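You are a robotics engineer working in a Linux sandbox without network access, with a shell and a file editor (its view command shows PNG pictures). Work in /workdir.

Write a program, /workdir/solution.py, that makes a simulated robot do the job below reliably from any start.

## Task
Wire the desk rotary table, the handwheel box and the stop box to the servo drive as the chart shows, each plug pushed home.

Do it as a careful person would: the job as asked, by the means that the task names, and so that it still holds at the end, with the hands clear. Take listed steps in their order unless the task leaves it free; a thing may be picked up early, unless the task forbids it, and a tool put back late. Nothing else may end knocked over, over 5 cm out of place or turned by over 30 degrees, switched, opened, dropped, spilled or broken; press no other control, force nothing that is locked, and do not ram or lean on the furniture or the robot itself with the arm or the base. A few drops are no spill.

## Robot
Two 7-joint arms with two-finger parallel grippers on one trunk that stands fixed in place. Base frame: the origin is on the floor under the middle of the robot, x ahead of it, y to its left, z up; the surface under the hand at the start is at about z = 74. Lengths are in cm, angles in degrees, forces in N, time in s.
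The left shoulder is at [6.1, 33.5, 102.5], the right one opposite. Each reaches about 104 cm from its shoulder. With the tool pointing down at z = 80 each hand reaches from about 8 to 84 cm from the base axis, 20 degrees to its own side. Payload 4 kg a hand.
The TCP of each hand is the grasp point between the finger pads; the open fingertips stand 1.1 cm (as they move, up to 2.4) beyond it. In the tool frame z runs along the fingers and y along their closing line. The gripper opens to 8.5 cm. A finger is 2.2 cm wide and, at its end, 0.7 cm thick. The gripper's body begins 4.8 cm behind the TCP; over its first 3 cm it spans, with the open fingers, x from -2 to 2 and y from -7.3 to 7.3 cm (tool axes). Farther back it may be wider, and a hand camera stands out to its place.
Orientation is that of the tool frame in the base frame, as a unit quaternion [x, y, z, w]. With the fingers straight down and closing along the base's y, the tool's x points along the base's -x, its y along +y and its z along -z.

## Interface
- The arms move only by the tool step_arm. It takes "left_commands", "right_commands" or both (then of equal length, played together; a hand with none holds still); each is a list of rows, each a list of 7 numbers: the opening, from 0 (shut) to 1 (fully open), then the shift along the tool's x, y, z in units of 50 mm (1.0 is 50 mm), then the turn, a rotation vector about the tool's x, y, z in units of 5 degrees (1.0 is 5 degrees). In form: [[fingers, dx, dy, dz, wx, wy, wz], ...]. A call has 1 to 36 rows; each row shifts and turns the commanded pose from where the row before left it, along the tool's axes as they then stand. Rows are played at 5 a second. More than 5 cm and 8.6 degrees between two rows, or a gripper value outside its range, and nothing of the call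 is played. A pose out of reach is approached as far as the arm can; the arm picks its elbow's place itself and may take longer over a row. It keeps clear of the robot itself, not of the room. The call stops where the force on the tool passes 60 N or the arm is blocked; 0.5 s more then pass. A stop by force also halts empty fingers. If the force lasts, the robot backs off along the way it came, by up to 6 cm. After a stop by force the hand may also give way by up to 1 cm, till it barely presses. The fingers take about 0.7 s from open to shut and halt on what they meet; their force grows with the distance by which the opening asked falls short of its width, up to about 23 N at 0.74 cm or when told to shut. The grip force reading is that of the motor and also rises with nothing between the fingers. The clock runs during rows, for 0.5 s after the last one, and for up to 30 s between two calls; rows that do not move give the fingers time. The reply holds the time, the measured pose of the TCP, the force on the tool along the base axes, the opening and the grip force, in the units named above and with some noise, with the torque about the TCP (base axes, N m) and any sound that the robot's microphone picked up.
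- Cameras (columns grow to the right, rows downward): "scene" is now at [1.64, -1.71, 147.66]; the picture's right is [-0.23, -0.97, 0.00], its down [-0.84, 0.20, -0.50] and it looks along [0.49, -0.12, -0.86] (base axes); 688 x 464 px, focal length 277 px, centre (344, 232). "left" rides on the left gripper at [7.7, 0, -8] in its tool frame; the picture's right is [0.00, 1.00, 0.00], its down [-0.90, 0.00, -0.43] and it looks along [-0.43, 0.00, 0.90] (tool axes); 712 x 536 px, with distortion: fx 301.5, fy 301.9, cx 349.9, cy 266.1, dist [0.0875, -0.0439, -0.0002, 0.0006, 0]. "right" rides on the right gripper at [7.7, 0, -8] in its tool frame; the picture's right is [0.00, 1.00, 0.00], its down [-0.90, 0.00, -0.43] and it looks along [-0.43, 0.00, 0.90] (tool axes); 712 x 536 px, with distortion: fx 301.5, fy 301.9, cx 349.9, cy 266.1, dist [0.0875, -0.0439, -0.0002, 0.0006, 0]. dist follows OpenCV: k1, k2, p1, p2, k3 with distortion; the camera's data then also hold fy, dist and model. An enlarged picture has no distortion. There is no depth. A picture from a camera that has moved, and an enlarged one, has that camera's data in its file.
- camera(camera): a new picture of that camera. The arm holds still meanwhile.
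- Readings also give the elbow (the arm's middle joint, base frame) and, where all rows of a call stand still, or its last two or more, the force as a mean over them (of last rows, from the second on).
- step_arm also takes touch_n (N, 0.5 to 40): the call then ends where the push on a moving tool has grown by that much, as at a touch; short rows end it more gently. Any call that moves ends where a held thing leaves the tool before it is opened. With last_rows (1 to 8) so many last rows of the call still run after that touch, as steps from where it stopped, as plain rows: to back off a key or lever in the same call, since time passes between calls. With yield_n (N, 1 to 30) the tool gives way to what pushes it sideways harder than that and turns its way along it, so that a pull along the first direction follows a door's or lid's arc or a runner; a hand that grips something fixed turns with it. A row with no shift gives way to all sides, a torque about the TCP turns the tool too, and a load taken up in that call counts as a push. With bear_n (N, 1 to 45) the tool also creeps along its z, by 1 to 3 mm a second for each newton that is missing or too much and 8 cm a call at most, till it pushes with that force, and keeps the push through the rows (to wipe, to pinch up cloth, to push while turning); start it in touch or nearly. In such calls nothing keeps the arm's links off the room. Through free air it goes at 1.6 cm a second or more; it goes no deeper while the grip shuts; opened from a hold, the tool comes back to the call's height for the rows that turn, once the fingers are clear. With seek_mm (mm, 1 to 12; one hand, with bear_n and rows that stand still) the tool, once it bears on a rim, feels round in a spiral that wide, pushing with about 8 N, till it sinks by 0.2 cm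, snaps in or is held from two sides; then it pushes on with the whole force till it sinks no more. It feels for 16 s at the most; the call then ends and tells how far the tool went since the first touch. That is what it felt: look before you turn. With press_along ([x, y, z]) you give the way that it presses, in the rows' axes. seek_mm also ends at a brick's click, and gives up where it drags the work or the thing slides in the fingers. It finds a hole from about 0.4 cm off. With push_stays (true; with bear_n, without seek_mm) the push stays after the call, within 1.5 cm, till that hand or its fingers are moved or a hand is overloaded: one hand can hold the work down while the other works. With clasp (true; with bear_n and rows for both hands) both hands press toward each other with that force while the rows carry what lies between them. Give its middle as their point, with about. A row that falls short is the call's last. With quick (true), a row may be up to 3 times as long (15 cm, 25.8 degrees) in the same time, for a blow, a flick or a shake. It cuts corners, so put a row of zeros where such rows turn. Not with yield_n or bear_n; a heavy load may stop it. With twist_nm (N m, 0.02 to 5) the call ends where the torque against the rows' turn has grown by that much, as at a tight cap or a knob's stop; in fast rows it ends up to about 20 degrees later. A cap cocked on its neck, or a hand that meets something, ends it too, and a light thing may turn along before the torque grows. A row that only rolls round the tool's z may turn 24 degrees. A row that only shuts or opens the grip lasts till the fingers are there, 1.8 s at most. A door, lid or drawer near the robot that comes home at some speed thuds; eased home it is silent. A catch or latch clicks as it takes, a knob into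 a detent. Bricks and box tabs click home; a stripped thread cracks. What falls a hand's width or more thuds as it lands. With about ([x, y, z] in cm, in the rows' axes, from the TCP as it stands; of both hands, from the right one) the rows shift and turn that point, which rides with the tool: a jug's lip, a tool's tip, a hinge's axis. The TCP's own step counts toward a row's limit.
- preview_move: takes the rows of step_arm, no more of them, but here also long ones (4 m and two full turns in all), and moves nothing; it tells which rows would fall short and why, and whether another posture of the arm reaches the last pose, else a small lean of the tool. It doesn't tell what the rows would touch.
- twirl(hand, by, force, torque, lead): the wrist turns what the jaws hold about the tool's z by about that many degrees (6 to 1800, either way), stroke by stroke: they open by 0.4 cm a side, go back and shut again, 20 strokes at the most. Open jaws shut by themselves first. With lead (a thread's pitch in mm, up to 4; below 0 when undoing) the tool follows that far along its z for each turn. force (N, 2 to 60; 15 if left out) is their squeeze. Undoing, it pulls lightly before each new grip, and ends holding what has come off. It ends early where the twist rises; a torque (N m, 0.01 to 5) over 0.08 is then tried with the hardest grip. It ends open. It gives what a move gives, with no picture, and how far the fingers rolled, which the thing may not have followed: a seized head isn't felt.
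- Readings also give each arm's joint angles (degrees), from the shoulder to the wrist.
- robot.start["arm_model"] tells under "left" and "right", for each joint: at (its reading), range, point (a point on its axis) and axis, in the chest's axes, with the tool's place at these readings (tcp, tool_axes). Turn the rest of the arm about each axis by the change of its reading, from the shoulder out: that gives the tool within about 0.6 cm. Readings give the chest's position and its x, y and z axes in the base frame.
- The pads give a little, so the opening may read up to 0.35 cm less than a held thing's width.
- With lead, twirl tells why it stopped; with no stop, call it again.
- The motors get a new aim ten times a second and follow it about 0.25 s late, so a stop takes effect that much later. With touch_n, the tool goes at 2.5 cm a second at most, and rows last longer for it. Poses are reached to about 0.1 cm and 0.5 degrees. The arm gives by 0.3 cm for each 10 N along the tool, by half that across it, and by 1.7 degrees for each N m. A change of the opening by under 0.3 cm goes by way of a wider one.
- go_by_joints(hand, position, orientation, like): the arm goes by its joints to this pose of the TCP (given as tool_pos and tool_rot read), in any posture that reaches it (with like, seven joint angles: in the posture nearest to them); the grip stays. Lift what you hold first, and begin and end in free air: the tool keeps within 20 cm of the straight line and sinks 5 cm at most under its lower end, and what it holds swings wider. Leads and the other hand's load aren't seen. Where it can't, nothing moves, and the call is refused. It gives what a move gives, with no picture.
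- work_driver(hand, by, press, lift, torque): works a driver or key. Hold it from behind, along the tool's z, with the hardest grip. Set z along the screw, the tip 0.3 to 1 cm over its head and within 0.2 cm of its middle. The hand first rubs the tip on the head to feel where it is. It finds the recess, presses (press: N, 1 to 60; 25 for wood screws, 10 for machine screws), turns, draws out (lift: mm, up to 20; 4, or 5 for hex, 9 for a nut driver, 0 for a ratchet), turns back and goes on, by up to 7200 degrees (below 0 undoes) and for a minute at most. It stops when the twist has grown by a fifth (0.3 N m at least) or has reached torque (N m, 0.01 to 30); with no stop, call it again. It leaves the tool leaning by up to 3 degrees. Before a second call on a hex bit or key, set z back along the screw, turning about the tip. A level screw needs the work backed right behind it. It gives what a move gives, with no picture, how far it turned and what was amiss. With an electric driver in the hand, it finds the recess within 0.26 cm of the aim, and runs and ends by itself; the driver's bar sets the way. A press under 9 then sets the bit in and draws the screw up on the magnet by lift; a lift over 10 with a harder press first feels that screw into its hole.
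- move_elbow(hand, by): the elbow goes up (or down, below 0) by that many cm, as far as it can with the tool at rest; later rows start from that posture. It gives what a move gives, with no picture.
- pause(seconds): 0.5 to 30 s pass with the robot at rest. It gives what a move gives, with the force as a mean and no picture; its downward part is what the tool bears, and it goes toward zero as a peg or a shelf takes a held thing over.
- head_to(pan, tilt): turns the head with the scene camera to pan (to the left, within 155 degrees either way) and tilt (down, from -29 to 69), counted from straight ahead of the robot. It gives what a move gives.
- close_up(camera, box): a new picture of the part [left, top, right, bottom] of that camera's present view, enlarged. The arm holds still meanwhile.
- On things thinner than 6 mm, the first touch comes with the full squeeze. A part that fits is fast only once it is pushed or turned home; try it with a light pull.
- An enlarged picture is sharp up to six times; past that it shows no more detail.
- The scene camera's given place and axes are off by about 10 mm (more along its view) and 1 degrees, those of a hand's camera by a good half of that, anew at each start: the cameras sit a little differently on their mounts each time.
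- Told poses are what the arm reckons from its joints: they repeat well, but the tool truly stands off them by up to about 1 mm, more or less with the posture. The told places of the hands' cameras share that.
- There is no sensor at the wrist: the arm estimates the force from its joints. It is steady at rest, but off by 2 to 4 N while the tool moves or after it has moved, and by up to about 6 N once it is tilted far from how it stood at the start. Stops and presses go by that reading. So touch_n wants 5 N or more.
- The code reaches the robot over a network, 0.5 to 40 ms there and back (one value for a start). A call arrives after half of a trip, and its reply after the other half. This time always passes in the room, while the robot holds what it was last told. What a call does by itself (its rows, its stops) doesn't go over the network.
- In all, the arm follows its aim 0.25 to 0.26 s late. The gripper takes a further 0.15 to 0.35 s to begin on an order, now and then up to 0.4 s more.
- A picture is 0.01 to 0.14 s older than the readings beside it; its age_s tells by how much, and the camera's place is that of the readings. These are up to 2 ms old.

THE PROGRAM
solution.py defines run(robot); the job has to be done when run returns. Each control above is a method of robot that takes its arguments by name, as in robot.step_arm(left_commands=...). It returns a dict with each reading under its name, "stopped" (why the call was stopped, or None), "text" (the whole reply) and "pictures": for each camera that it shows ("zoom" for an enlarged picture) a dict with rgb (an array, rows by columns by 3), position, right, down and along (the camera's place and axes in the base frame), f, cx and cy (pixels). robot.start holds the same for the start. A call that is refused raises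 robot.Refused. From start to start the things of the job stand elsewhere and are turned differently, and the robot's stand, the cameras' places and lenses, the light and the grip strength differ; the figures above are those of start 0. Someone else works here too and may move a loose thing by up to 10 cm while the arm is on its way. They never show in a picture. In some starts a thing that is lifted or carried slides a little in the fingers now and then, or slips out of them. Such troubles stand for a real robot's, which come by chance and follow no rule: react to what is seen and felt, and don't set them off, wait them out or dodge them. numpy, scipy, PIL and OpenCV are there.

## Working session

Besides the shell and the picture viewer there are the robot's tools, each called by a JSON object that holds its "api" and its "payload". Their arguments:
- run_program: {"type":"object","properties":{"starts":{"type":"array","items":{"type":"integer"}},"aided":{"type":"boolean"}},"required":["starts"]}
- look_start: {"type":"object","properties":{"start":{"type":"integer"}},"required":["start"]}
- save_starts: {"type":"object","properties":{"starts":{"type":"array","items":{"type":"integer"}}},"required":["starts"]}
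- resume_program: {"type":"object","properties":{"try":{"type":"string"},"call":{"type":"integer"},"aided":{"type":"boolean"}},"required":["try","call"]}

Start 0 reads:
clock: 0.0
left_tool_pos: [53.01, 11.92, 101.83]
left_tool_rot: [0.0, 1.0, 0.0, 0.0]
left_force: [0.0, 0.0, 0.0]
left_wrist_torque: [0.0, 0.0, 0.0]
left_grip_width: 8.53
left_gripper_force: 0.0
left_joint angles: [6.0, 33.3, -32.9, 71.2, 17.6, 80.4, 142.6]
left_elbow: [28.69, 31.31, 137.81]
right_tool_pos: [44.91, -30.66, 106.59]
right_tool_rot: [0.001, 1.0, 0.0, 0.0]
right_force: [0.0, 0.0, 0.0]
right_wrist_torque: [0.0, 0.0, 0.0]
right_grip_width: 8.53
right_gripper_force: 0.0
right_joint angles: [-47.6, 34.7, -87.2, 88.6, 34.6, 89.5, 140.6]
right_elbow: [20.99, -51.01, 137.49]
chest position: [0.01, -0.0, 102.46]
chest axes: [[1.0, 0.0004, 0.0], [-0.0004, 1.0, 0.0], [0.0, 0.0, 1.0]]
head pan, tilt: [-13.3, 59.8]
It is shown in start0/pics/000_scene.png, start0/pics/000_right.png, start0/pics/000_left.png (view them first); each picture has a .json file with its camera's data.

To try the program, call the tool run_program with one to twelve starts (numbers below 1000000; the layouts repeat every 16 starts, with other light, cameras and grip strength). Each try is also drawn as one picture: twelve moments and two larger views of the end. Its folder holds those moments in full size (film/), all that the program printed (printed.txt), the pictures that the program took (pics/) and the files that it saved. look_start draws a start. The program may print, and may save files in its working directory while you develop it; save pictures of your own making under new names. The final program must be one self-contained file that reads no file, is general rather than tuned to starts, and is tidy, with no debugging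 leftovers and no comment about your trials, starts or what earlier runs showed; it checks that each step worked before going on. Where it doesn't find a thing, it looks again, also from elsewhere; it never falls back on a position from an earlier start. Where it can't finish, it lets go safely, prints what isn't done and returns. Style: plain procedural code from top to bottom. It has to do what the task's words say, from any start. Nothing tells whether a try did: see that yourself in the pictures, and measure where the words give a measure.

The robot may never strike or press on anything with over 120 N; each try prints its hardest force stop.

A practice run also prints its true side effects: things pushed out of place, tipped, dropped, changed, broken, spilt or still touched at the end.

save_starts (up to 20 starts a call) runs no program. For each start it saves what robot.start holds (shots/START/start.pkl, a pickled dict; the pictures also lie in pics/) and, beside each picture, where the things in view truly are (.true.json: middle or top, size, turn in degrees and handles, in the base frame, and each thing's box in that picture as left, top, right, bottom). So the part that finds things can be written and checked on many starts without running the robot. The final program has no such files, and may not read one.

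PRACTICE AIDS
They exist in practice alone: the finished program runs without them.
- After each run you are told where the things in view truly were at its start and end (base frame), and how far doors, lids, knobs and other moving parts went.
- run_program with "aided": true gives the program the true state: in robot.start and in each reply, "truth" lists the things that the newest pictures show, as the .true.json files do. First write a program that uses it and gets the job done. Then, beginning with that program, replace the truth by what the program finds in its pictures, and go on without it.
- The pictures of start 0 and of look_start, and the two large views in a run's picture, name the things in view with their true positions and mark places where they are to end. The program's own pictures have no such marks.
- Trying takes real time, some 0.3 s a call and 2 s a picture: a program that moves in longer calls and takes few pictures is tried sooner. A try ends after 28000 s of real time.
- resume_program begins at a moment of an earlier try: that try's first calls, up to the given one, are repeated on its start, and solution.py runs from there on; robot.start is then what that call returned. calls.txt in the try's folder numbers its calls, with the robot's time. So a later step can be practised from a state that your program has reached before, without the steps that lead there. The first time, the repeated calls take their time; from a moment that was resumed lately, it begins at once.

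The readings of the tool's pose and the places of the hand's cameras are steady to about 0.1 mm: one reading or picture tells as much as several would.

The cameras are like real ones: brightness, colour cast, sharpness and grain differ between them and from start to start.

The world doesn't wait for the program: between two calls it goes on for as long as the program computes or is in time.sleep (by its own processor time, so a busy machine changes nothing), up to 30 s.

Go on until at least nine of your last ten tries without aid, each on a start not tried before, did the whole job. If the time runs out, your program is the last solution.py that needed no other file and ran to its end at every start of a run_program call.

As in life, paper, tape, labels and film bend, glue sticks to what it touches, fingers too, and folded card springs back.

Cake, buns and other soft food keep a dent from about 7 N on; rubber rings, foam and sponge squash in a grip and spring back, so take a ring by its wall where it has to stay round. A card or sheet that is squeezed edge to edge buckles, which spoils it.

```bash
cd /workdir; ls -laR . | head -50; cat start0/pics/*.json; nproc; free -g; python3 -c "import cv2, scipy, numpy; print(cv2.__version__, scipy.__version__, numpy.__version__)"
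```

```text
.:
total 16
drwxr-xr-x  4 agent agent 4096 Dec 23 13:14 .
drwxr-xr-x 22 root  root  4096 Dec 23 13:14 ..
drwxr-xr-x  2 agent agent 4096 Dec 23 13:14 pics
drwxr-xr-x  3 agent agent 4096 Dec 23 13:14 start0

./pics:
total 8
drwxr-xr-x 2 agent agent 4096 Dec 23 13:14 .
drwxr-xr-x 4 agent agent 4096 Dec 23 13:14 ..

./start0:
total 12
drwxr-xr-x 3 agent agent 4096 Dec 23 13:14 .
drwxr-xr-x 4 agent agent 4096 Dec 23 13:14 ..
drwxr-xr-x 2 agent agent 4096 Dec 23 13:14 pics

./start0/pics:
total 1508
drwxr-xr-x 2 agent agent   4096 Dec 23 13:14 .
drwxr-xr-x 3 agent agent   4096 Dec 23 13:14 ..
-rw-r--r-- 1 agent agent    269 Jan  1  1970 000_left.json
-rw-r--r-- 1 agent agent 489693 Jan  1  1970 000_left.png
-rw-r--r-- 1 agent agent    269 Jan  1  1970 000_right.json
-rw-r--r-- 1 agent agent 575441 Jan  1  1970 000_right.png
-rw-r--r-- 1 agent agent    196 Jan  1  1970 000_scene.json
-rw-r--r-- 1 agent agent 452145 Jan  1  1970 000_scene.png
{"position": [45.38, 11.97, 109.93], "right": [-0.0005, 1.0, 0.0], "down": [0.9026, 0.0004, 0.4306], "along": [0.4306, 0.0002, -0.9026], "f": 301.5, "cx": 349.9, "cy": 266.1, "fy": 301.9, "dist": [0.0875, -0.0439, -0.0002, 0.0006, 0], "model": "radial", "age_s": 0.125}{"position": [37.21, -30.6, 114.49], "right": [0.001, 1.0, -0.0002], "down": [0.9029, -0.0008, 0.43], "along": [0.43, -0.0006, -0.9029], "f": 301.5, "cx": 349.9, "cy": 266.1, "fy": 301.9, "dist": [0.0875, -0.0439, -0.0002, 0.0006, 0], "model": "radial", "age_s": 0.123}{"position": [1.64, -1.71, 147.66], "right": [-0.2295, -0.9733, 0.0], "down": [-0.8413, 0.1984, -0.5029], "along": [0.4895, -0.1154, -0.8643], "f": 277.0, "cx": 344.0, "cy": 232.0, "age_s": 0.132}2
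               total        used        free      shared  buff/cache   available
Mem:               3           0           3           0           0           3
Swap:              0           0           0
4.12.0 1.16.1 2.3.5
```

View /workdir/start0/pics/000_scene.png

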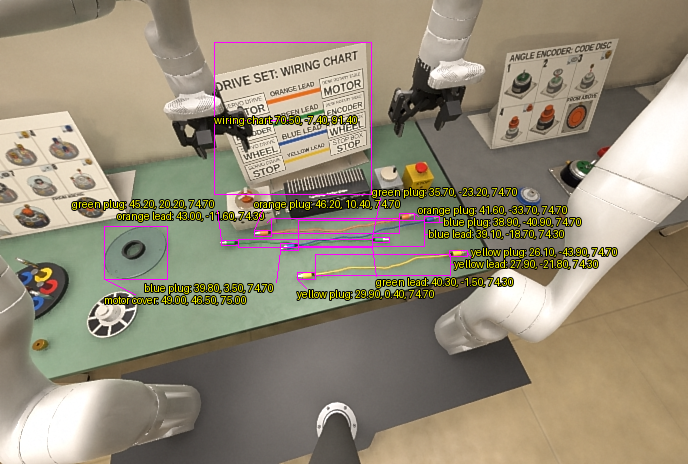

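View /workdir/start0/pics/000_right.png

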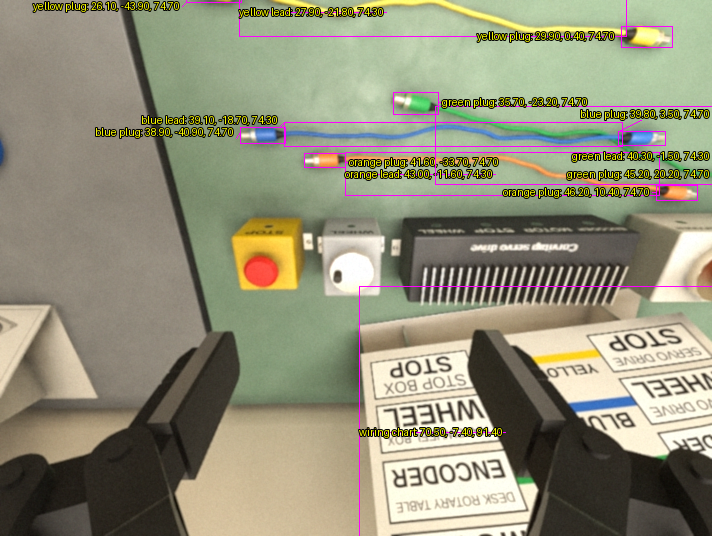

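View /workdir/start0/pics/000_left.png

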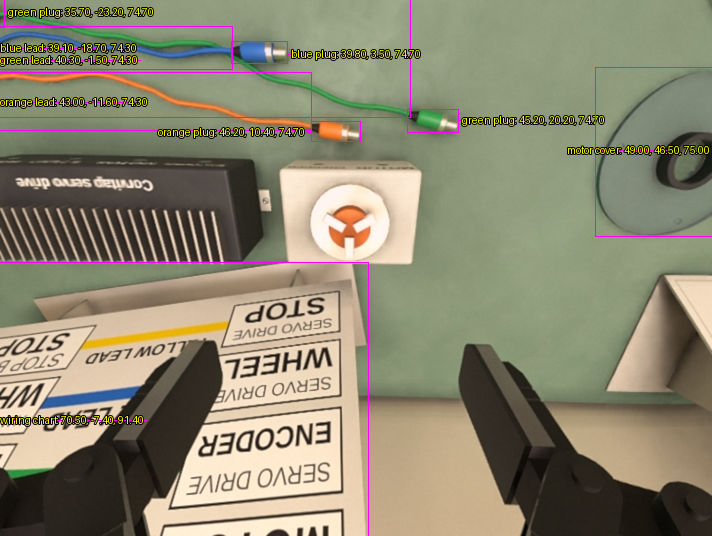

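{"api": "save_starts", "payload": {"starts": [0,1,2,3,4,5,6,7,8,9,10,11,12,13,14,15]}}

```text
shots/0: start.pkl, pics/000_scene.true.json, pics/000_right.true.json, pics/000_left.true.json
shots/1: start.pkl, pics/000_scene.true.json, pics/000_right.true.json, pics/000_left.true.json
shots/2: start.pkl, pics/000_scene.true.json, pics/000_right.true.json, pics/000_left.true.json
shots/3: start.pkl, pics/000_scene.true.json, pics/000_right.true.json, pics/000_left.true.json
shots/4: start.pkl, pics/000_scene.true.json, pics/000_right.true.json, pics/000_left.true.json
shots/5: start.pkl, pics/000_scene.true.json, pics/000_right.true.json, pics/000_left.true.json
shots/6: start.pkl, pics/000_scene.true.json, pics/000_right.true.json, pics/000_left.true.json
shots/7: start.pkl, pics/000_scene.true.json, pics/000_right.true.json, pics/000_left.true.json
shots/8: start.pkl, pics/000_scene.true.json, pics/000_right.true.json, pics/000_left.true.json
shots/9: start.pkl, pics/000_scene.true.json, pics/000_right.true.json, pics/000_left.true.json
shots/10: start.pkl, pics/000_scene.true.json, pics/000_right.true.json, pics/000_left.true.json
shots/11: start.pkl, pics/000_scene.true.json, pics/000_right.true.json, pics/000_left.true.json
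shots/12: start.pkl, pics/000_scene.true.json, pics/000_right.true.json, pics/000_left.true.json
shots/13: start.pkl, pics/000_scene.true.json, pics/000_right.true.json, pics/000_left.true.json
shots/14: start.pkl, pics/000_scene.true.json, pics/000_right.true.json, pics/000_left.true.json
shots/15: start.pkl, pics/000_scene.true.json, pics/000_right.true.json, pics/000_left.true.json
```

{"api": "look_start", "payload": {"start": 1}}

```text
clock: 0.0
left_tool_pos: [41.18, 20.48, 108.89]
left_tool_rot: [0.0, 1.0, 0.0, 0.001]
left_force: [0.0, 0.0, 0.0]
left_wrist_torque: [0.0, 0.0, 0.0]
left_grip_width: 8.51
left_gripper_force: 0.1
left_joint angles: [-3.2, 10.1, -27.3, 88.7, 4.7, 82.3, 155.6]
left_elbow: [13.01, 34.0, 143.99]
right_tool_pos: [51.79, -16.56, 102.66]
right_tool_rot: [0.001, 1.0, 0.0, 0.0]
right_force: [0.0, 0.0, 0.0]
right_wrist_torque: [0.0, 0.0, 0.0]
right_grip_width: 8.51
right_gripper_force: 0.1
right_joint angles: [-6.6, 32.1, -45.8, 76.2, 22.8, 80.9, 141.7]
right_elbow: [27.71, -36.29, 138.4]
chest position: [0.0, 0.01, 102.5]
chest axes: [[1.0, 0.0, 0.0], [0.0, 1.0, 0.0], [0.0, 0.0, 1.0]]
head pan, tilt: [2.8, 47.5]
pictures: runs/002_start1/pics/000_scene.png, runs/002_start1/pics/000_right.png, runs/002_start1/pics/000_left.png
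```

```bash
cd /workdir; ls shots/0 shots/0/pics; cat shots/0/pics/000_scene.true.json; echo; python3 -c "
import pickle
s=pickle.load(open('shots/0/start.pkl','rb'))
for k,v in s.items():
    if k=='pictures':
        for c,p in v.items(): print(c,{a:(b if a!='rgb' else b.shape) for a,b in p.items()})
    else: print(k,v)
"
python3 -c "
import cv2,numpy as np
for g in range(4):
    ims=[cv2.imread(f'shots/{i}/pics/000_scene.png') for i in range(4*g,4*g+4)]
    cv2.imwrite(f'pics/m{g}.png',np.vstack([np.hstack(ims[:2]),np.hstack(ims[2:])]))
"
```

```text
shots/0:
pics
start.pkl

shots/0/pics:
000_left.json
000_left.png
000_left.true.json
000_right.json
000_right.png
000_right.true.json
000_scene.json
000_scene.png
000_scene.true.json
{"time_s": 0.0, "things": [{"name": "orange lead", "centre": [43.0, -11.6, 74.3], "corners": [[41.5, -31.4, 74.7], [41.5, -31.4, 74.7], [45.9, 8.1, 74.7], [45.9, 8.1, 74.7]], "top_z": 74.7, "box": [271, 218, 399, 233]}, {"name": "orange plug", "centre": [46.2, 10.4, 74.7], "size": [1.4, 1.4, 5.0], "yaw": -9.0, "tilt": 90, "foot_top_z": [74.0, 75.5], "box": [254, 230, 271, 236]}, {"name": "orange plug", "centre": [41.6, -33.7, 74.7], "size": [1.4, 1.4, 5.0], "yaw": 1.0, "tilt": 90, "foot_top_z": [74.0, 75.5], "box": [399, 213, 414, 220]}, {"name": "green lead", "centre": [40.3, -1.5, 74.3], "corners": [[36.2, -20.9, 74.7], [36.2, -20.9, 74.7], [44.7, 17.9, 74.7], [44.7, 17.9, 74.7]], "top_z": 74.7, "box": [238, 239, 372, 247]}, {"name": "green plug", "centre": [45.2, 20.2, 74.7], "size": [1.4, 1.4, 5.0], "yaw": -13.0, "tilt": 90, "foot_top_z": [74.0, 75.5], "box": [221, 240, 238, 245]}, {"name": "green plug", "centre": [35.7, -23.2, 74.7], "size": [1.4, 1.4, 5.0], "yaw": -13.0, "tilt": 90, "foot_top_z": [74.0, 75.5], "box": [372, 237, 389,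 242]}, {"name": "blue lead", "centre": [39.1, -18.7, 74.3], "corners": [[38.8, -38.6, 74.7], [38.8, -38.6, 74.7], [39.8, 1.2, 74.8], [39.8, 1.2, 74.8]], "top_z": 74.8, "box": [298, 220, 424, 246]}, {"name": "blue plug", "centre": [39.8, 3.5, 74.7], "size": [1.4, 1.4, 5.0], "yaw": 77.0, "tilt": 89, "foot_top_z": [74.0, 75.5], "box": [280, 243, 298, 250]}, {"name": "blue plug", "centre": [38.9, -40.9, 74.7], "size": [1.4, 1.4, 5.0], "yaw": 2.0, "tilt": 90, "foot_top_z": [74.0, 75.5], "box": [424, 216, 439, 222]}, {"name": "yellow lead", "centre": [27.9, -21.8, 74.3], "corners": [[26.3, -41.6, 74.7], [26.3, -41.6, 74.7], [29.7, -1.9, 74.7], [29.7, -1.9, 74.7]], "top_z": 74.7, "box": [315, 254, 450, 275]}, {"name": "yellow plug", "centre": [29.9, 0.4, 74.7], "size": [1.4, 1.4, 5.0], "yaw": -5.0, "tilt": 90, "foot_top_z": [74.0, 75.5], "box": [297, 272, 315, 279]}, {"name": "yellow plug", "centre": [26.1, -43.9, 74.7], "size": [1.4, 1.4, 5.0], "yaw": -5.0, "tilt": 90, "foot_top_z": [74.0, 75.5], "box": [449, 250, 467, 256]}, {"name": "wiring chart", "centre": [70.5, -7.4, 91.4], "size": [42.0, 14.5, 34.8], "yaw": -80.0, "tilt": 0, "foot_top_z": [74.0, 108.8], "box": [214, 42, 371, 194]}, {"name": "motor cover", "centre": [49.0, 46.5, 75.0], "size": [16.4, 16.4, 2.0], "yaw": -70.0, "tilt": 0, "foot_top_z": [74.0, 76.0], "box": [104, 226, 167, 279]}]}
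stopped None
text clock: 0.0
left_tool_pos: [53.01, 11.92, 101.83]
left_tool_rot: [0.0, 1.0, 0.0, 0.0]
left_force: [0.0, 0.0, 0.0]
left_wrist_torque: [0.0, 0.0, 0.0]
left_grip_width: 8.53
left_gripper_force: 0.0
left_joint angles: [6.0, 33.3, -32.9, 71.2, 17.6, 80.4, 142.6]
left_elbow: [28.69, 31.31, 137.81]
right_tool_pos: [44.91, -30.66, 106.59]
right_tool_rot: [0.001, 1.0, 0.0, 0.0]
right_force: [0.0, 0.0, 0.0]
right_wrist_torque: [0.0, 0.0, 0.0]
right_grip_width: 8.53
right_gripper_force: 0.0
right_joint angles: [-47.6, 34.7, -87.2, 88.6, 34.6, 89.5, 140.6]
right_elbow: [20.99, -51.01, 137.49]
chest position: [0.01, -0.0, 102.46]
chest axes: [[1.0, 0.0004, 0.0], [-0.0004, 1.0, 0.0], [0.0, 0.0, 1.0]]
head pan, tilt: [-13.3, 59.8]
clock 0.0
left_tool_pos [53.01, 11.92, 101.83]
left_tool_rot [0.0, 1.0, 0.0, 0.0]
left_force [0.0, 0.0, 0.0]
left_wrist_torque [0.0, 0.0, 0.0]
left_grip_width 8.53
left_gripper_force 0.0
left_joint angles [6.0, 33.3, -32.9, 71.2, 17.6, 80.4, 142.6]
left_elbow [28.69, 31.31, 137.81]
right_tool_pos [44.91, -30.66, 106.59]
right_tool_rot [0.001, 1.0, 0.0, 0.0]
right_force [0.0, 0.0, 0.0]
right_wrist_torque [0.0, 0.0, 0.0]
right_grip_width 8.53
right_gripper_force 0.0
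right_joint angles [-47.6, 34.7, -87.2, 88.6, 34.6, 89.5, 140.6]
right_elbow [20.99, -51.01, 137.49]
chest position [0.01, -0.0, 102.46]
chest axes [[1.0, 0.0004, 0.0], [-0.0004, 1.0, 0.0], [0.0, 0.0, 1.0]]
head pan, tilt [-13.3, 59.8]
scene {'position': array([  1.64,  -1.71, 147.66]), 'right': array([-0.2295, -0.9733,  0.    ]), 'down': array([-0.8413,  0.1984, -0.5029]), 'along': array([ 0.4895, -0.1154, -0.8643]), 'f': 277.0, 'cx': 344.0, 'cy': 232.0, 'age_s': 0.132, 'rgb': (464, 688, 3)}
right {'position': array([ 37.21, -30.6 , 114.49]), 'right': array([ 1.e-03,  1.e+00, -2.e-04]), 'down': array([ 9.029e-01, -8.000e-04,  4.300e-01]), 'along': array([ 4.300e-01, -6.000e-04, -9.029e-01]), 'f': 301.5, 'cx': 349.9, 'cy': 266.1, 'fy': 301.9, 'dist': array([ 0.0875, -0.0439, -0.0002,  0.0006,  0.    ]), 'model': 'radial', 'age_s': 0.123, 'rgb': (536, 712, 3)}
left {'position': array([ 45.38,  11.97, 109.93]), 'right': array([-5.e-04,  1.e+00,  0.e+00]), 'down': array([9.026e-01, 4.000e-04, 4.306e-01]), 'along': array([ 4.306e-01,  2.000e-04, -9.026e-01]), 'f': 301.5, 'cx': 349.9, 'cy': 266.1, 'fy': 301.9, 'dist': array([ 0.0875, -0.0439, -0.0002,  0.0006,  0.    ]), 'model': 'radial', 'age_s': 0.125, 'rgb': (536, 712, 3)}
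arm_model {'left': {'at': [6.0, 33.31, -32.9, 71.2, 17.63, 80.38, 142.57], 'range': [[-175.0, 175.0], [-126.0, 126.0], [-175.0, 175.0], [2.0, 145.0], [-175.0, 175.0], [-117.0, 117.0], [-175.0, 175.0]], 'point': [[6.0, 33.0, -12.84], [6.06, 33.53, 0.0], [17.61, 32.96, 17.58], [28.76, 31.25, 35.35], [44.73, 18.25, 32.06], [53.02, 11.89, 30.29], [53.01, 11.88, 13.54]], 'axis': [[0.0, 0.0, -1.0], [0.1046, 0.9945, 0.0], [0.5462, -0.0575, 0.8357], [0.5393, 0.7875, -0.2983], [0.7828, -0.5994, -0.1672], [0.608, 0.794, 0.0002], [0.0001, 0.0002, -1.0]], 'slides': [False, False, False, False, False, False, False], 'tcp': [53.01, 11.88, -0.66], 'tool_axes': [[-1.0, 0.0003, -0.0001], [0.0003, 1.0, 0.0002], [0.0001, 0.0002, -1.0]]}, 'right': {'at': [-47.59, 34.65, -87.18, 88.63, 34.58, 89.55, 140.58], 'range': [[-175.0, 175.0], [-126.0, 126.0], [-175.0, 175.0], [2.0, 145.0], [-175.0, 175.0], [-117.0, 117.0], [-175.0, 175.0]], 'point': [[6.0, -33.0, -12.84], [5.6, -33.36, 0.0], [13.2, -42.63, 17.31], [20.94, -51.05, 34.97], [36.73, -37.44, 35.16], [44.92, -30.71, 35.07], [44.9, -30.7, 18.33]], 'axis': [[0.0, 0.0, 1.0], [0.7383, 0.6744, 0.0], [-0.3835, 0.4198, -0.8226], [-0.5178, 0.6398, 0.5679], [-0.7737, -0.6335, 0.0083], [-0.6335, 0.7737, 0.0005], [0.0006, -0.0001, 1.0]], 'slides': [False, False, False, False, False, False, False], 'tcp': [44.89, -30.7, 4.12], 'tool_axes': [[-1.0, 0.0019, 0.0006], [0.0019, 1.0, 0.0001], [-0.0006, 0.0001, -1.0]]}}
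```

View /workdir/pics/m0.png

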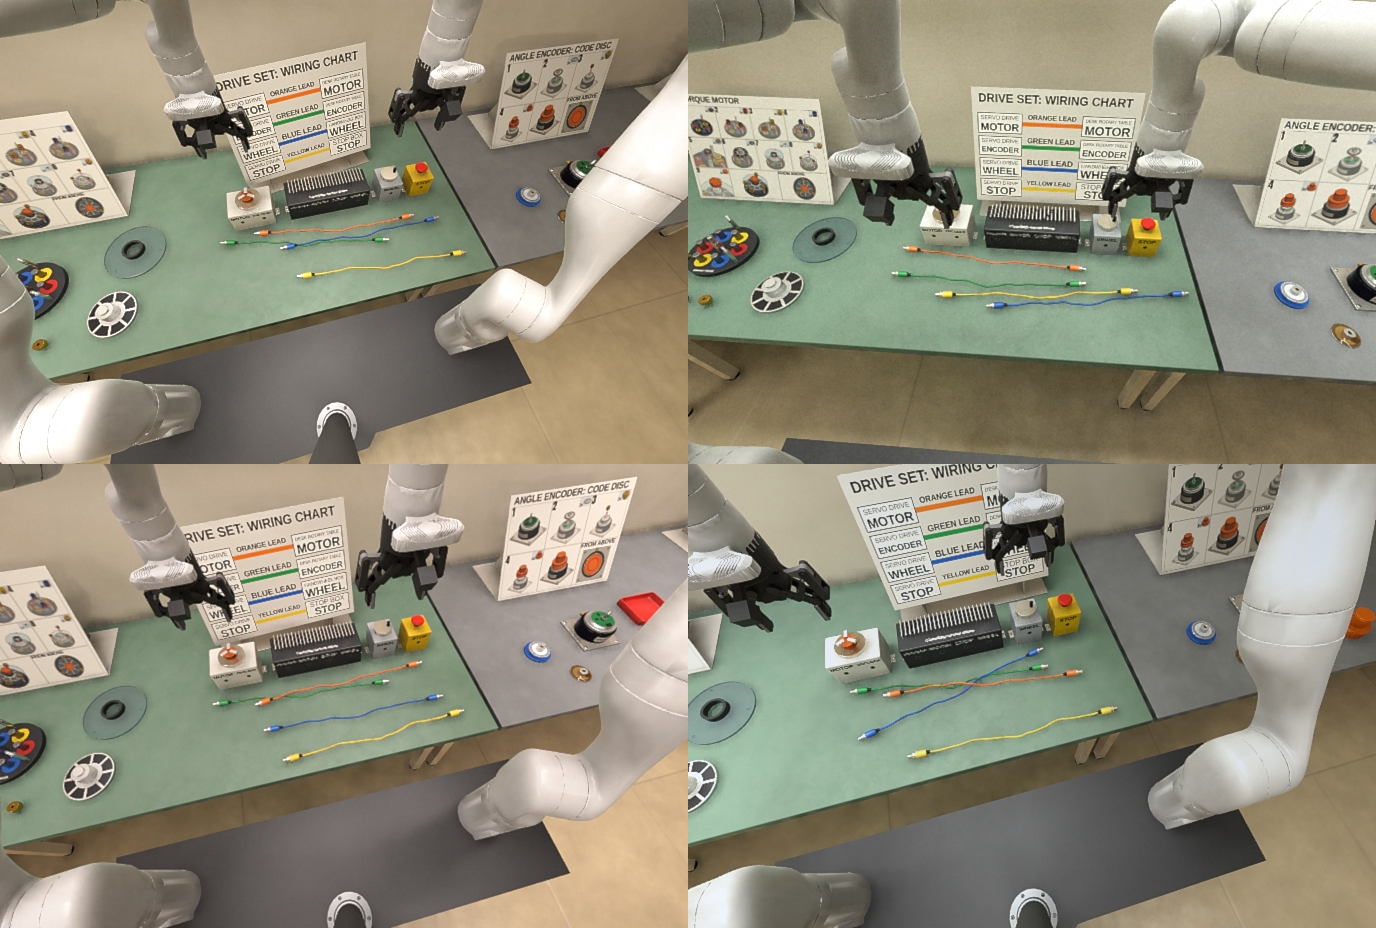

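View /workdir/pics/m1.png

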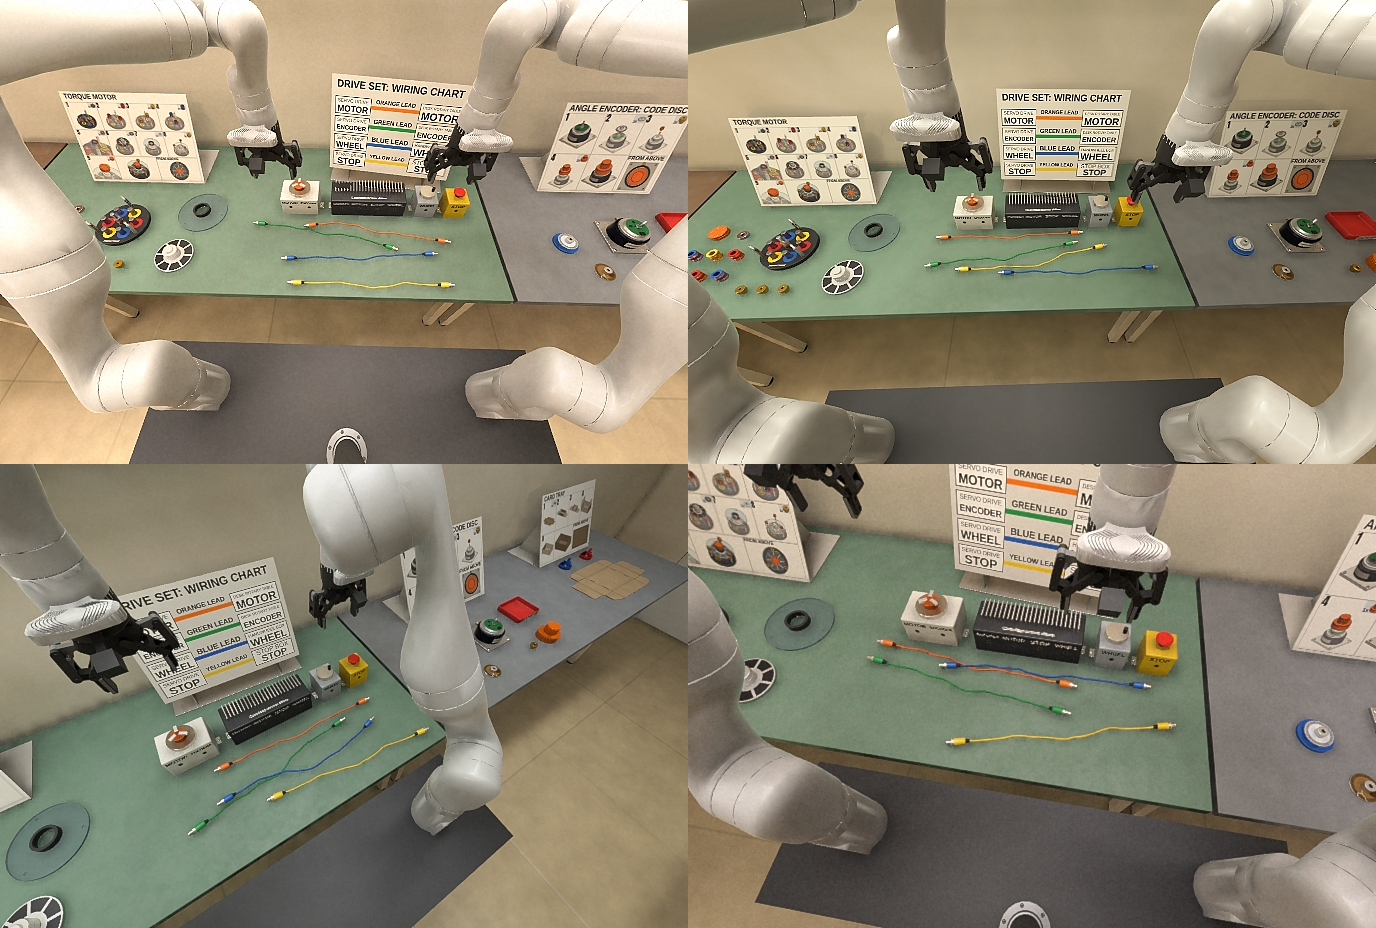

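View /workdir/pics/m2.png

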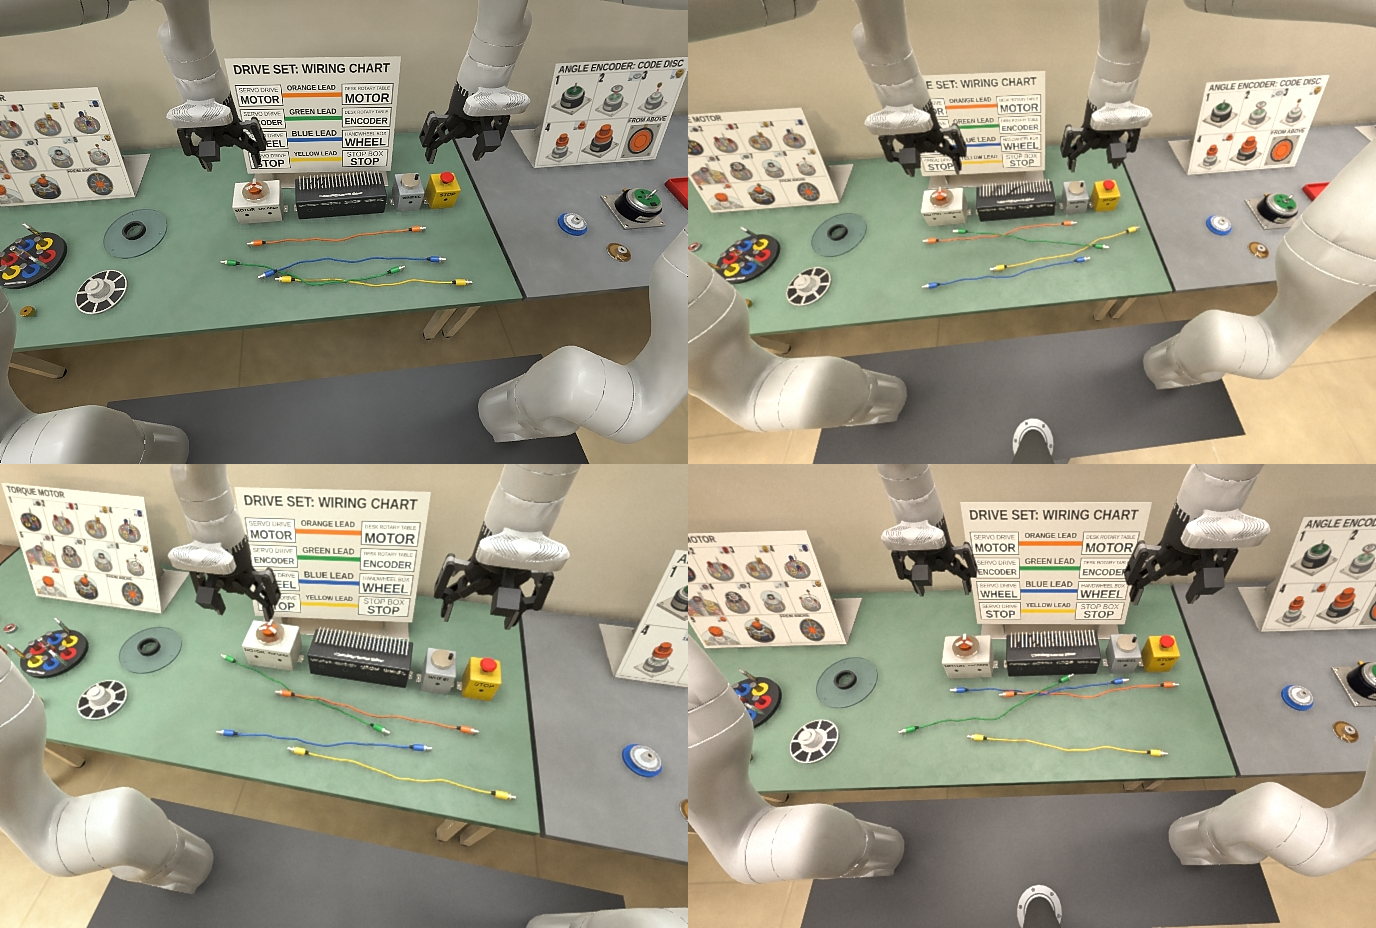

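View /workdir/pics/m3.png

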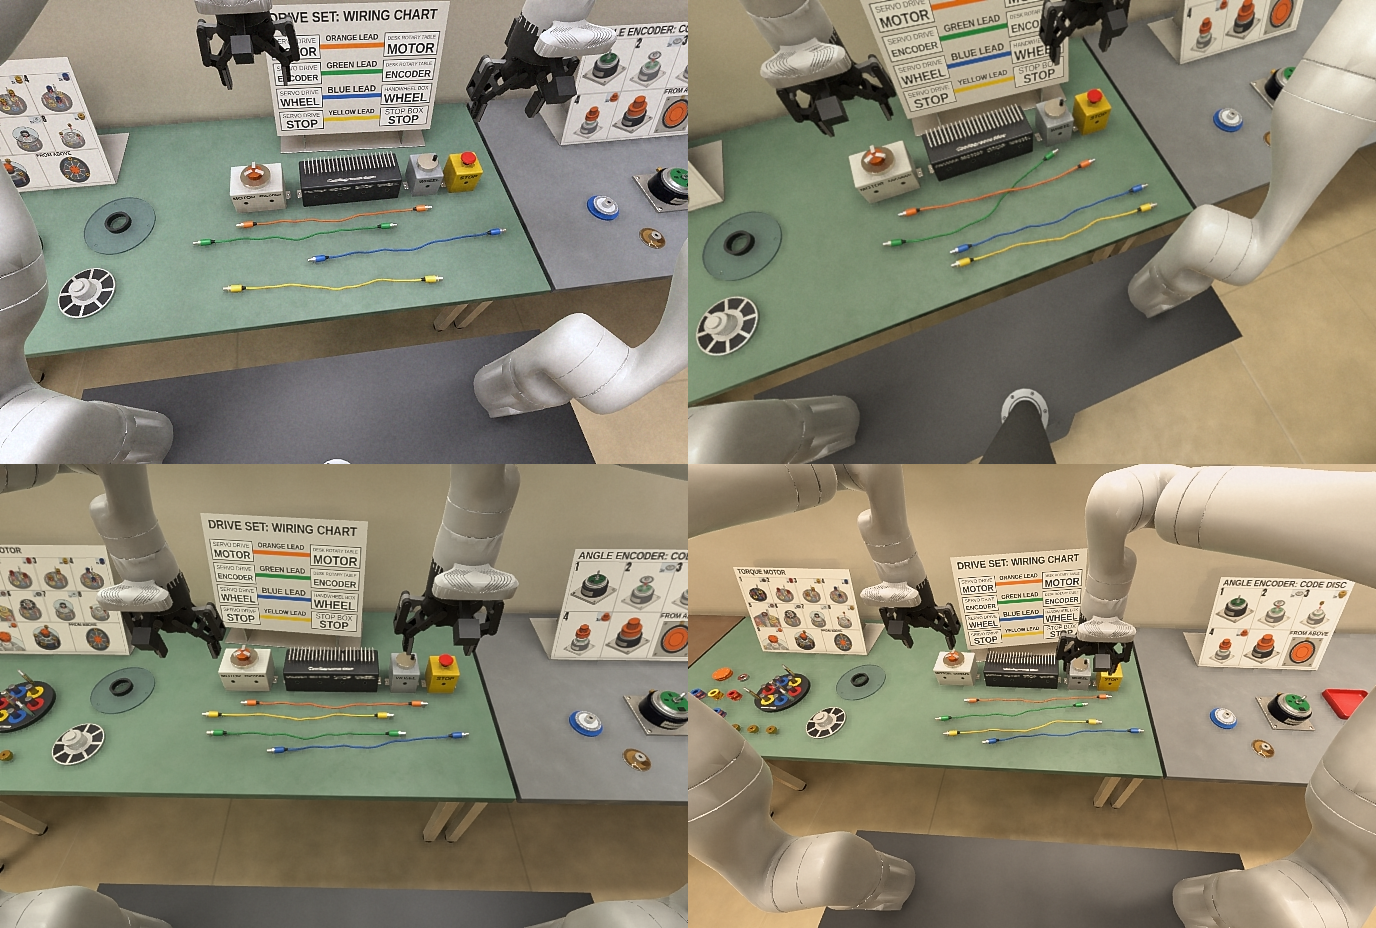

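```bash
cd /workdir; python3 -c "
import json,pickle
for i in range(16):
    t=json.load(open(f'shots/{i}/pics/000_scene.true.json'))['things']
    s=pickle.load(open(f'shots/{i}/start.pkl','rb'))
    print(i,s['left_tool_pos'],s['right_tool_pos'],s['chest position'],s['pictures']['scene']['position'],s['pictures']['scene']['f'],s['pictures']['left']['f'])
    print('   ',' '.join(f\"{x['name'][0]}{x['centre']}\" for x in t if 'plug' in x['name']))
    print('   ',[(x['centre'],x['yaw']) for x in t if 'wiring' in x['name']])
"
cat > lib0.py <<'E'
import numpy as np, cv2, pickle
from scipy.spatial.transform import Rotation as Rot
DOWN=np.array([[-1.,0,0],[0,1,0],[0,0,-1]])
def rz(a): return Rot.from_euler('z',a,degrees=True).as_matrix()
def ry(a): return Rot.from_euler('y',a,degrees=True).as_matrix()
def ori(yaw,pitch=0): return rz(yaw)@ry(-pitch)@DOWN
S={}
def pose(h):
    r=S['r']; return np.array(r[h+'_tool_pos']),Rot.from_quat(r[h+'_tool_rot']).as_matrix()
def rows_to(p0,R0,p1,R1,g,step=4.,ang=8.):
    w=Rot.from_matrix(R0.T@R1).as_rotvec()
    n=max(1,int(np.ceil(max(np.linalg.norm(p1-p0)/step,np.degrees(np.linalg.norm(w))/ang))))
    out=[];R=R0
    for i in range(n):
        out.append([g,*(R.T@(p1-p0)/n/5),*(np.degrees(w)/n/5)]); R=R@Rot.from_rotvec(w/n).as_matrix()
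    return [[float(v) for v in r] for r in out]
def move(robot,h,p,R,g,step=4.,**k):
    p0,R0=pose(h); rows=rows_to(p0,R0,np.array(p,float),R,g,step)
    for i in range(0,len(rows),36):
        S['r']=robot.step_arm(**{h+'_commands':rows[i:i+36]},**k)
    return S['r']
E
cat lib0.py > solution.py; cat >> solution.py <<'E'
def run(robot):
    S['r']=robot.start
    r=move(robot,'left',[40,30,100],ori(0),1)
    print(r['text']); print(r.keys(), r['pictures'].keys())
    r=move(robot,'right',[42,-12,82],ori(0,35),1)
    print(r['text'])
    r=robot.camera(camera='right'); print(r['text']); print(r.keys())
    r=robot.close_up(camera='right',box=[178,120,534,388]); print(r['text'], {k:(v if k!='rgb' else v.shape) for k,v in r['pictures']['zoom'].items()})
    r=move(robot,'right',[47,-9,80],ori(0,20),1)
    r=robot.camera(camera='right')
    r=robot.close_up(camera='right',box=[260,180,440,315])
    r=move(robot,'right',[41.6,-33.7,85],ori(-90,0),1)
    r=move(robot,'right',[41.6,-33.7,79],ori(-90,0),1)
    print(r['text'])
    r=robot.camera(camera='right')
    r=robot.close_up(camera='right',box=[260,160,440,295])
    r=robot.camera(camera='scene')
    r=robot.close_up(camera='scene',box=[220,120,440,270])
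    print(r.get('truth'))
E
```

```text
0 [53.01, 11.92, 101.83] [44.91, -30.66, 106.59] [0.01, -0.0, 102.46] [  1.64  -1.71 147.66] 277.0 301.5
    o[46.2, 10.4, 74.7] o[41.6, -33.7, 74.7] g[45.2, 20.2, 74.7] g[35.7, -23.2, 74.7] b[39.8, 3.5, 74.7] b[38.9, -40.9, 74.7] y[29.9, 0.4, 74.7] y[26.1, -43.9, 74.7]
    [([70.5, -7.4, 91.4], -80.0)]
1 [41.18, 20.48, 108.89] [51.79, -16.56, 102.66] [0.0, 0.01, 102.5] [  3.33   0.45 149.42] 347.4 301.5
    o[61.8, 36.2, 74.7] o[58.6, -8.1, 74.7] g[53.5, 36.5, 74.7] g[53.7, -7.9, 74.7] b[46.3, 11.0, 74.7] b[52.6, -32.9, 74.7] y[48.4, 23.8, 74.7] y[52.5, -20.5, 74.7]
    [([83.5, -0.6, 91.4], -90.0)]
2 [51.89, 16.12, 102.43] [41.37, -20.07, 109.39] [-0.0, 0.0, 102.48] [  1.67  -1.71 147.68] 300.6 301.5
    o[46.8, 11.2, 74.8] o[49.0, -33.1, 74.7] g[49.2, 22.5, 74.7] g[45.4, -21.7, 74.7] b[38.2, 9.7, 74.7] b[37.0, -34.6, 74.7] y[29.1, 6.0, 74.7] y[31.2, -38.4, 74.7]
    [([73.6, 1.5, 91.4], -85.0)]
3 [47.65, 26.08, 103.86] [52.45, -14.22, 101.57] [0.01, 0.02, 102.47] [  1.22  -1.8  147.3 ] 336.2 301.5
    o[47.5, 20.6, 74.7] o[41.5, -23.4, 74.7] g[50.5, 28.3, 74.7] g[45.4, -15.5, 74.7] b[38.3, 27.0, 74.7] b[50.1, -15.7, 74.7] y[30.5, 16.4, 74.7] y[29.5, -28.0, 74.7]
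    [([76.1, -4.1, 91.4], -88.0)]
4 [50.7, 19.64, 101.54] [49.0, -23.52, 102.99] [0.0, -0.0, 102.47] [  2.25   0.28 148.07] 268.1 301.5
    o[54.1, 13.2, 74.7] o[49.1, -30.5, 74.7] g[54.3, 30.3, 74.7] g[46.2, -13.2, 74.7] b[41.4, 18.8, 74.7] b[44.1, -25.5, 74.7] y[33.3, 15.7, 74.7] y[33.7, -28.7, 74.7]
    [([80.4, -13.9, 91.4], -98.0)]
5 [44.18, 12.74, 112.01] [45.95, -28.93, 105.71] [-0.01, 0.01, 102.47] [  2.92  -0.3  148.84] 272.0 301.5
    o[60.6, 27.3, 74.7] o[61.4, -17.1, 74.7] g[49.9, 28.7, 74.7] g[57.0, -14.9, 74.7] b[46.5, 6.0, 74.7] b[47.2, -38.4, 74.7] y[48.0, 19.2, 74.7] y[55.4, -24.2, 74.7]
    []
6 [45.4, 7.24, 112.39] [51.67, -34.67, 102.5] [-0.02, 0.0, 102.48] [  1.38  -4.42 148.51] 286.0 301.5
    o[44.5, 6.5, 74.7] o[42.5, -37.9, 74.7] g[32.9, 16.4, 74.7] g[39.9, -27.2, 74.7] b[35.7, 8.5, 74.7] b[35.1, -34.9, 74.7] y[29.7, -2.4, 74.7] y[24.3, -46.4, 74.7]
    [([74.2, -7.7, 91.4], -93.0)]
7 [49.42, 42.21, 108.24] [37.45, -3.3, 106.08] [0.01, -0.02, 102.48] [  1.39   1.07 147.31] 355.8 301.5
    o[46.7, 42.9, 74.7] o[42.8, -1.3, 74.7] g[41.7, 43.4, 74.7] g[35.8, -0.6, 74.7] b[43.1, 26.3, 74.8] b[45.4, -18.0, 74.7] y[25.1, 19.6, 74.7] y[36.0, -23.4, 74.7]
    [([73.3, 9.4, 91.4], -95.0)]
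8 [51.8, 16.47, 103.67] [47.41, -26.48, 105.81] [-0.0, -0.0, 102.48] [  2.4   -0.71 148.26] 322.6 301.5
    o[51.8, 17.9, 74.7] o[52.1, -26.5, 74.7] g[46.4, 24.4, 74.7] g[40.0, -18.1, 74.7] b[42.1, 14.6, 74.7] b[42.0, -29.2, 74.7] y[40.2, 10.3, 74.7] y[34.8, -33.8, 74.7]
    [([78.0, -1.1, 91.4], -94.0)]
9 [43.41, 15.08, 108.73] [42.34, -17.87, 107.66] [0.0, -0.01, 102.47] [  2.11  -0.74 147.95] 274.6 301.5
    o[48.0, 26.7, 74.7] o[50.1, -17.5, 74.7] g[50.6, 17.5, 74.7] g[40.5, -25.7, 74.7] b[32.9, 25.1, 74.7] b[36.6, -19.1, 74.7] y[36.4, 5.8, 74.7] y[45.6, -37.5, 74.7]
    [([76.9, 8.9, 91.4], -92.0)]
10 [45.91, 29.13, 102.13] [44.71, -10.53, 108.92] [0.0, 0.02, 102.48] [  2.06   1.58 148.04] 350.6 301.5
    o[46.6, 25.8, 74.8] o[44.8, -18.5, 74.7] g[54.5, 43.8, 74.7] g[41.2, 1.3, 74.7] b[33.5, 35.9, 74.7] b[38.2, -8.2, 74.7] y[32.3, 18.5, 74.7] y[30.7, -25.8, 74.7]
    [([75.2, 19.2, 91.4], -83.0)]
11 [51.54, 17.18, 103.79] [40.41, -21.97, 110.86] [0.01, 0.01, 102.5] [  1.72  -0.17 147.54] 309.1 301.5
    o[43.1, 6.4, 74.8] o[44.5, -37.7, 74.7] g[33.6, 31.6, 74.7] g[47.5, -9.6, 74.8] b[44.8, 19.7, 74.7] b[46.1, -24.3, 74.7] y[30.9, 14.1, 74.7] y[25.4, -30.0, 74.7]
    [([69.2, -6.3, 91.4], -92.0)]
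12 [54.0, 6.23, 111.58] [43.1, -33.16, 110.59] [0.0, 0.0, 102.47] [  2.03  -0.89 147.88] 353.9 301.5
    o[50.0, 15.7, 74.7] o[49.7, -28.7, 74.7] g[46.2, 25.6, 74.7] g[45.6, -18.8, 74.7] b[38.5, -1.0, 74.7] b[40.6, -45.3, 74.7] y[33.4, 18.1, 74.7] y[30.2, -26.2, 74.7]
    [([79.7, -14.7, 91.4], -93.0)]
13 [45.12, 8.76, 102.71] [45.21, -30.16, 104.29] [0.0, 0.01, 102.49] [  0.54  -2.32 146.9 ] 339.8 301.5
    o[43.1, 9.9, 74.7] o[40.6, -34.3, 74.7] g[36.9, 14.8, 74.7] g[46.1, -27.0, 74.7] b[30.0, 1.4, 74.7] b[29.5, -43.0, 74.7] y[26.9, 2.0, 74.7] y[24.2, -42.3, 74.7]
    [([70.4, -18.0, 91.4], -94.0)]
14 [46.94, 27.36, 105.79] [43.68, -14.52, 110.52] [-0.01, -0.0, 102.5] [  2.87   0.17 148.77] 349.6 301.5
    o[59.5, 25.5, 74.7] o[60.0, -18.9, 74.7] g[50.0, 32.0, 74.7] g[50.5, -12.4, 74.7] b[45.4, 16.3, 74.7] b[50.3, -27.9, 74.7] y[55.6, 34.6, 74.7] y[56.0, -9.8, 74.7]
    []
15 [47.61, 26.21, 108.58] [45.19, -8.38, 104.8] [0.01, -0.01, 102.48] [  2.75   0.53 148.66] 275.6 301.5
    o[57.4, 25.2, 74.7] o[61.1, -19.1, 74.7] g[49.8, 32.8, 74.7] g[57.4, -11.0, 74.7] b[42.4, 16.5, 74.7] b[48.3, -27.5, 74.7] y[44.6, 28.8, 74.7] y[50.9, -14.9, 74.7]
    []
```

{"api": "run_program", "payload": {"starts": [0], "aided": true}}

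```text
start 0: the program ran to its end; ended at 10 s after 13 calls; force stops 0; side effects: none; picture: runs/003_start0/film.png
truly, at the start (base frame, cm): orange lead middle [43.0, -11.6, 74.3]; orange plug middle [46.2, 10.4, 74.7], turned -9.0 degrees; orange plug middle [41.6, -33.7, 74.7], turned 1.0 degrees; green lead middle [40.3, -1.5, 74.3]; green plug middle [45.2, 20.2, 74.7], turned -13.0 degrees; green plug middle [35.7, -23.2, 74.7], turned -13.0 degrees; blue lead middle [39.1, -18.7, 74.3]; blue plug middle [39.8, 3.5, 74.7], turned 77.0 degrees; blue plug middle [38.9, -40.9, 74.7], turned 2.0 degrees; yellow lead middle [27.9, -21.8, 74.3]; yellow plug middle [29.9, 0.4, 74.7], turned -5.0 degrees; yellow plug middle [26.1, -43.9, 74.7], turned -5.0 degrees; wiring chart middle [70.5, -7.4, 91.4], turned -80.0 degrees; motor cover middle [49.0, 46.5, 75.0], turned -70.0 degrees
truly, at the end (base frame, cm): orange lead middle [43.0, -11.6, 74.3]; orange plug middle [46.2, 10.4, 74.7], turned -9.0 degrees; orange plug middle [41.6, -33.7, 74.7], turned 1.0 degrees; green lead middle [40.3, -1.5, 74.3]; green plug middle [45.2, 20.2, 74.7], turned -13.0 degrees; green plug middle [35.7, -23.2, 74.7], turned -13.0 degrees; blue lead middle [39.1, -18.7, 74.3]; blue plug middle [39.8, 3.5, 74.7], turned 77.0 degrees; blue plug middle [38.9, -40.9, 74.7], turned 2.0 degrees; yellow lead middle [27.9, -21.8, 74.3]; yellow plug middle [29.9, 0.4, 74.7], turned -5.0 degrees; yellow plug middle [26.1, -43.9, 74.7], turned -5.0 degrees; motor cover middle [49.0, 46.5, 75.0], turned -70.0 degrees; magnet rotor middle [31.5, 50.0, 76.1], turned -90.0 degrees; wiring chart middle [70.5, -7.4, 91.4], turned -80.0 degrees; new disc middle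 [39.5, -76.0, 76.2], turned -90.0 degrees
5.7, 47.2]
right_elbow: [28.49, -46.8, 135.29]
right joints allow a turn about the tool's z of: [330.0, -150.0]
chest position: [0.01, -0.0, 102.46]
chest axes: [[1.0, 0.0, 0.0], [0.0, 1.0, 0.0], [0.0, 0.0, 1.0]]
head pan, tilt: [-13.3, 59.8]
[{'name': 'orange lead', 'centre': [43.0, -11.6, 74.3], 'corners': [[41.5, -31.4, 74.7], [41.5, -31.4, 74.7], [45.9, 8.1, 74.7], [45.9, 8.1, 74.7]], 'top_z': 74.7}, {'name': 'orange plug', 'centre': [46.2, 10.4, 74.7], 'size': [1.4, 1.4, 5.0], 'yaw': -9.0, 'tilt': 90, 'foot_top_z': [74.0, 75.5]}, {'name': 'orange plug', 'centre': [41.6, -33.7, 74.7], 'size': [1.4, 1.4, 5.0], 'yaw': 1.0, 'tilt': 90, 'foot_top_z': [74.0, 75.5]}, {'name': 'green lead', 'centre': [40.3, -1.5, 74.3], 'corners': [[36.2, -20.9, 74.7], [36.2, -20.9, 74.7], [44.7, 17.9, 74.7], [44.7, 17.9, 74.7]], 'top_z': 74.7}, {'name': 'green plug', 'centre': [45.2, 20.2, 74.7], 'size': [1.4, 1.4, 5.0], 'yaw': -13.0, 'tilt': 90, 'foot_top_z': [74.0, 75.5]}, {'name': 'green plug', 'centre': [35.7, -23.2, 74.7], 'size': [1.4, 1.4, 5.0], 'yaw': -13.0, 'tilt': 90, 'foot_top_z': [74.0, 75.5]}, {'name': 'blue lead', 'centre': [39.1, -18.7, 74.3], 'corners': [[38.8, -38.6, 74.7], [38.8, -38.6, 74.7], [39.8, 1.2, 74.8], [39.8, 1.2, 74.8]], 'top_z': 74.8}, {'name': 'blue plug', 'centre': [39.8, 3.5, 74.7], 'size': [1.4, 1.4, 5.0], 'yaw': 77.0, 'tilt': 89, 'foot_top_z': [74.0, 75.5]}, {'name': 'blue plug', 'centre': [38.9, -40.9, 74.7], 'size': [1.4, 1.4, 5.0], 'yaw': 2.0, 'tilt': 90, 'foot_top_z': [74.0, 75.5]}, {'name': 'yellow lead', 'centre': [27.9, -21.8, 74.3], 'corners': [[26.3, -41.6, 74.7], [26.3, -41.6, 74.7], [29.7, -1.9, 74.7], [29.7, -1.9, 74.7]], 'top_z': 74.7}, {'name': 'yellow plug', 'centre': [29.9, 0.4, 74.7], 'size': [1.4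, 1.4, 5.0], 'yaw': -5.0, 'tilt': 90, 'foot_top_z': [74.0, 75.5]}, {'name': 'yellow plug', 'centre': [26.1, -43.9, 74.7], 'size': [1.4, 1.4, 5.0], 'yaw': -5.0, 'tilt': 90, 'foot_top_z': [74.0, 75.5]}, {'name': 'motor cover', 'centre': [49.0, 46.5, 75.0], 'size': [16.4, 16.4, 2.0], 'yaw': -70.0, 'tilt': 0, 'foot_top_z': [74.0, 76.0]}, {'name': 'magnet rotor', 'centre': [31.5, 50.0, 76.1], 'size': [11.6, 11.6, 4.3], 'yaw': -90.0, 'tilt': 0, 'foot_top_z': [74.0, 78.3]}, {'name': 'wiring chart', 'centre': [70.5, -7.4, 91.4], 'size': [42.0, 14.5, 34.8], 'yaw': -80.0, 'tilt': 0, 'foot_top_z': [74.0, 108.8]}, {'name': 'new disc', 'centre': [39.5, -76.0, 76.2], 'size': [6.0, 6.0, 1.6], 'yaw': -90.0, 'tilt': 0, 'foot_top_z': [75.4, 77.0]}]
```

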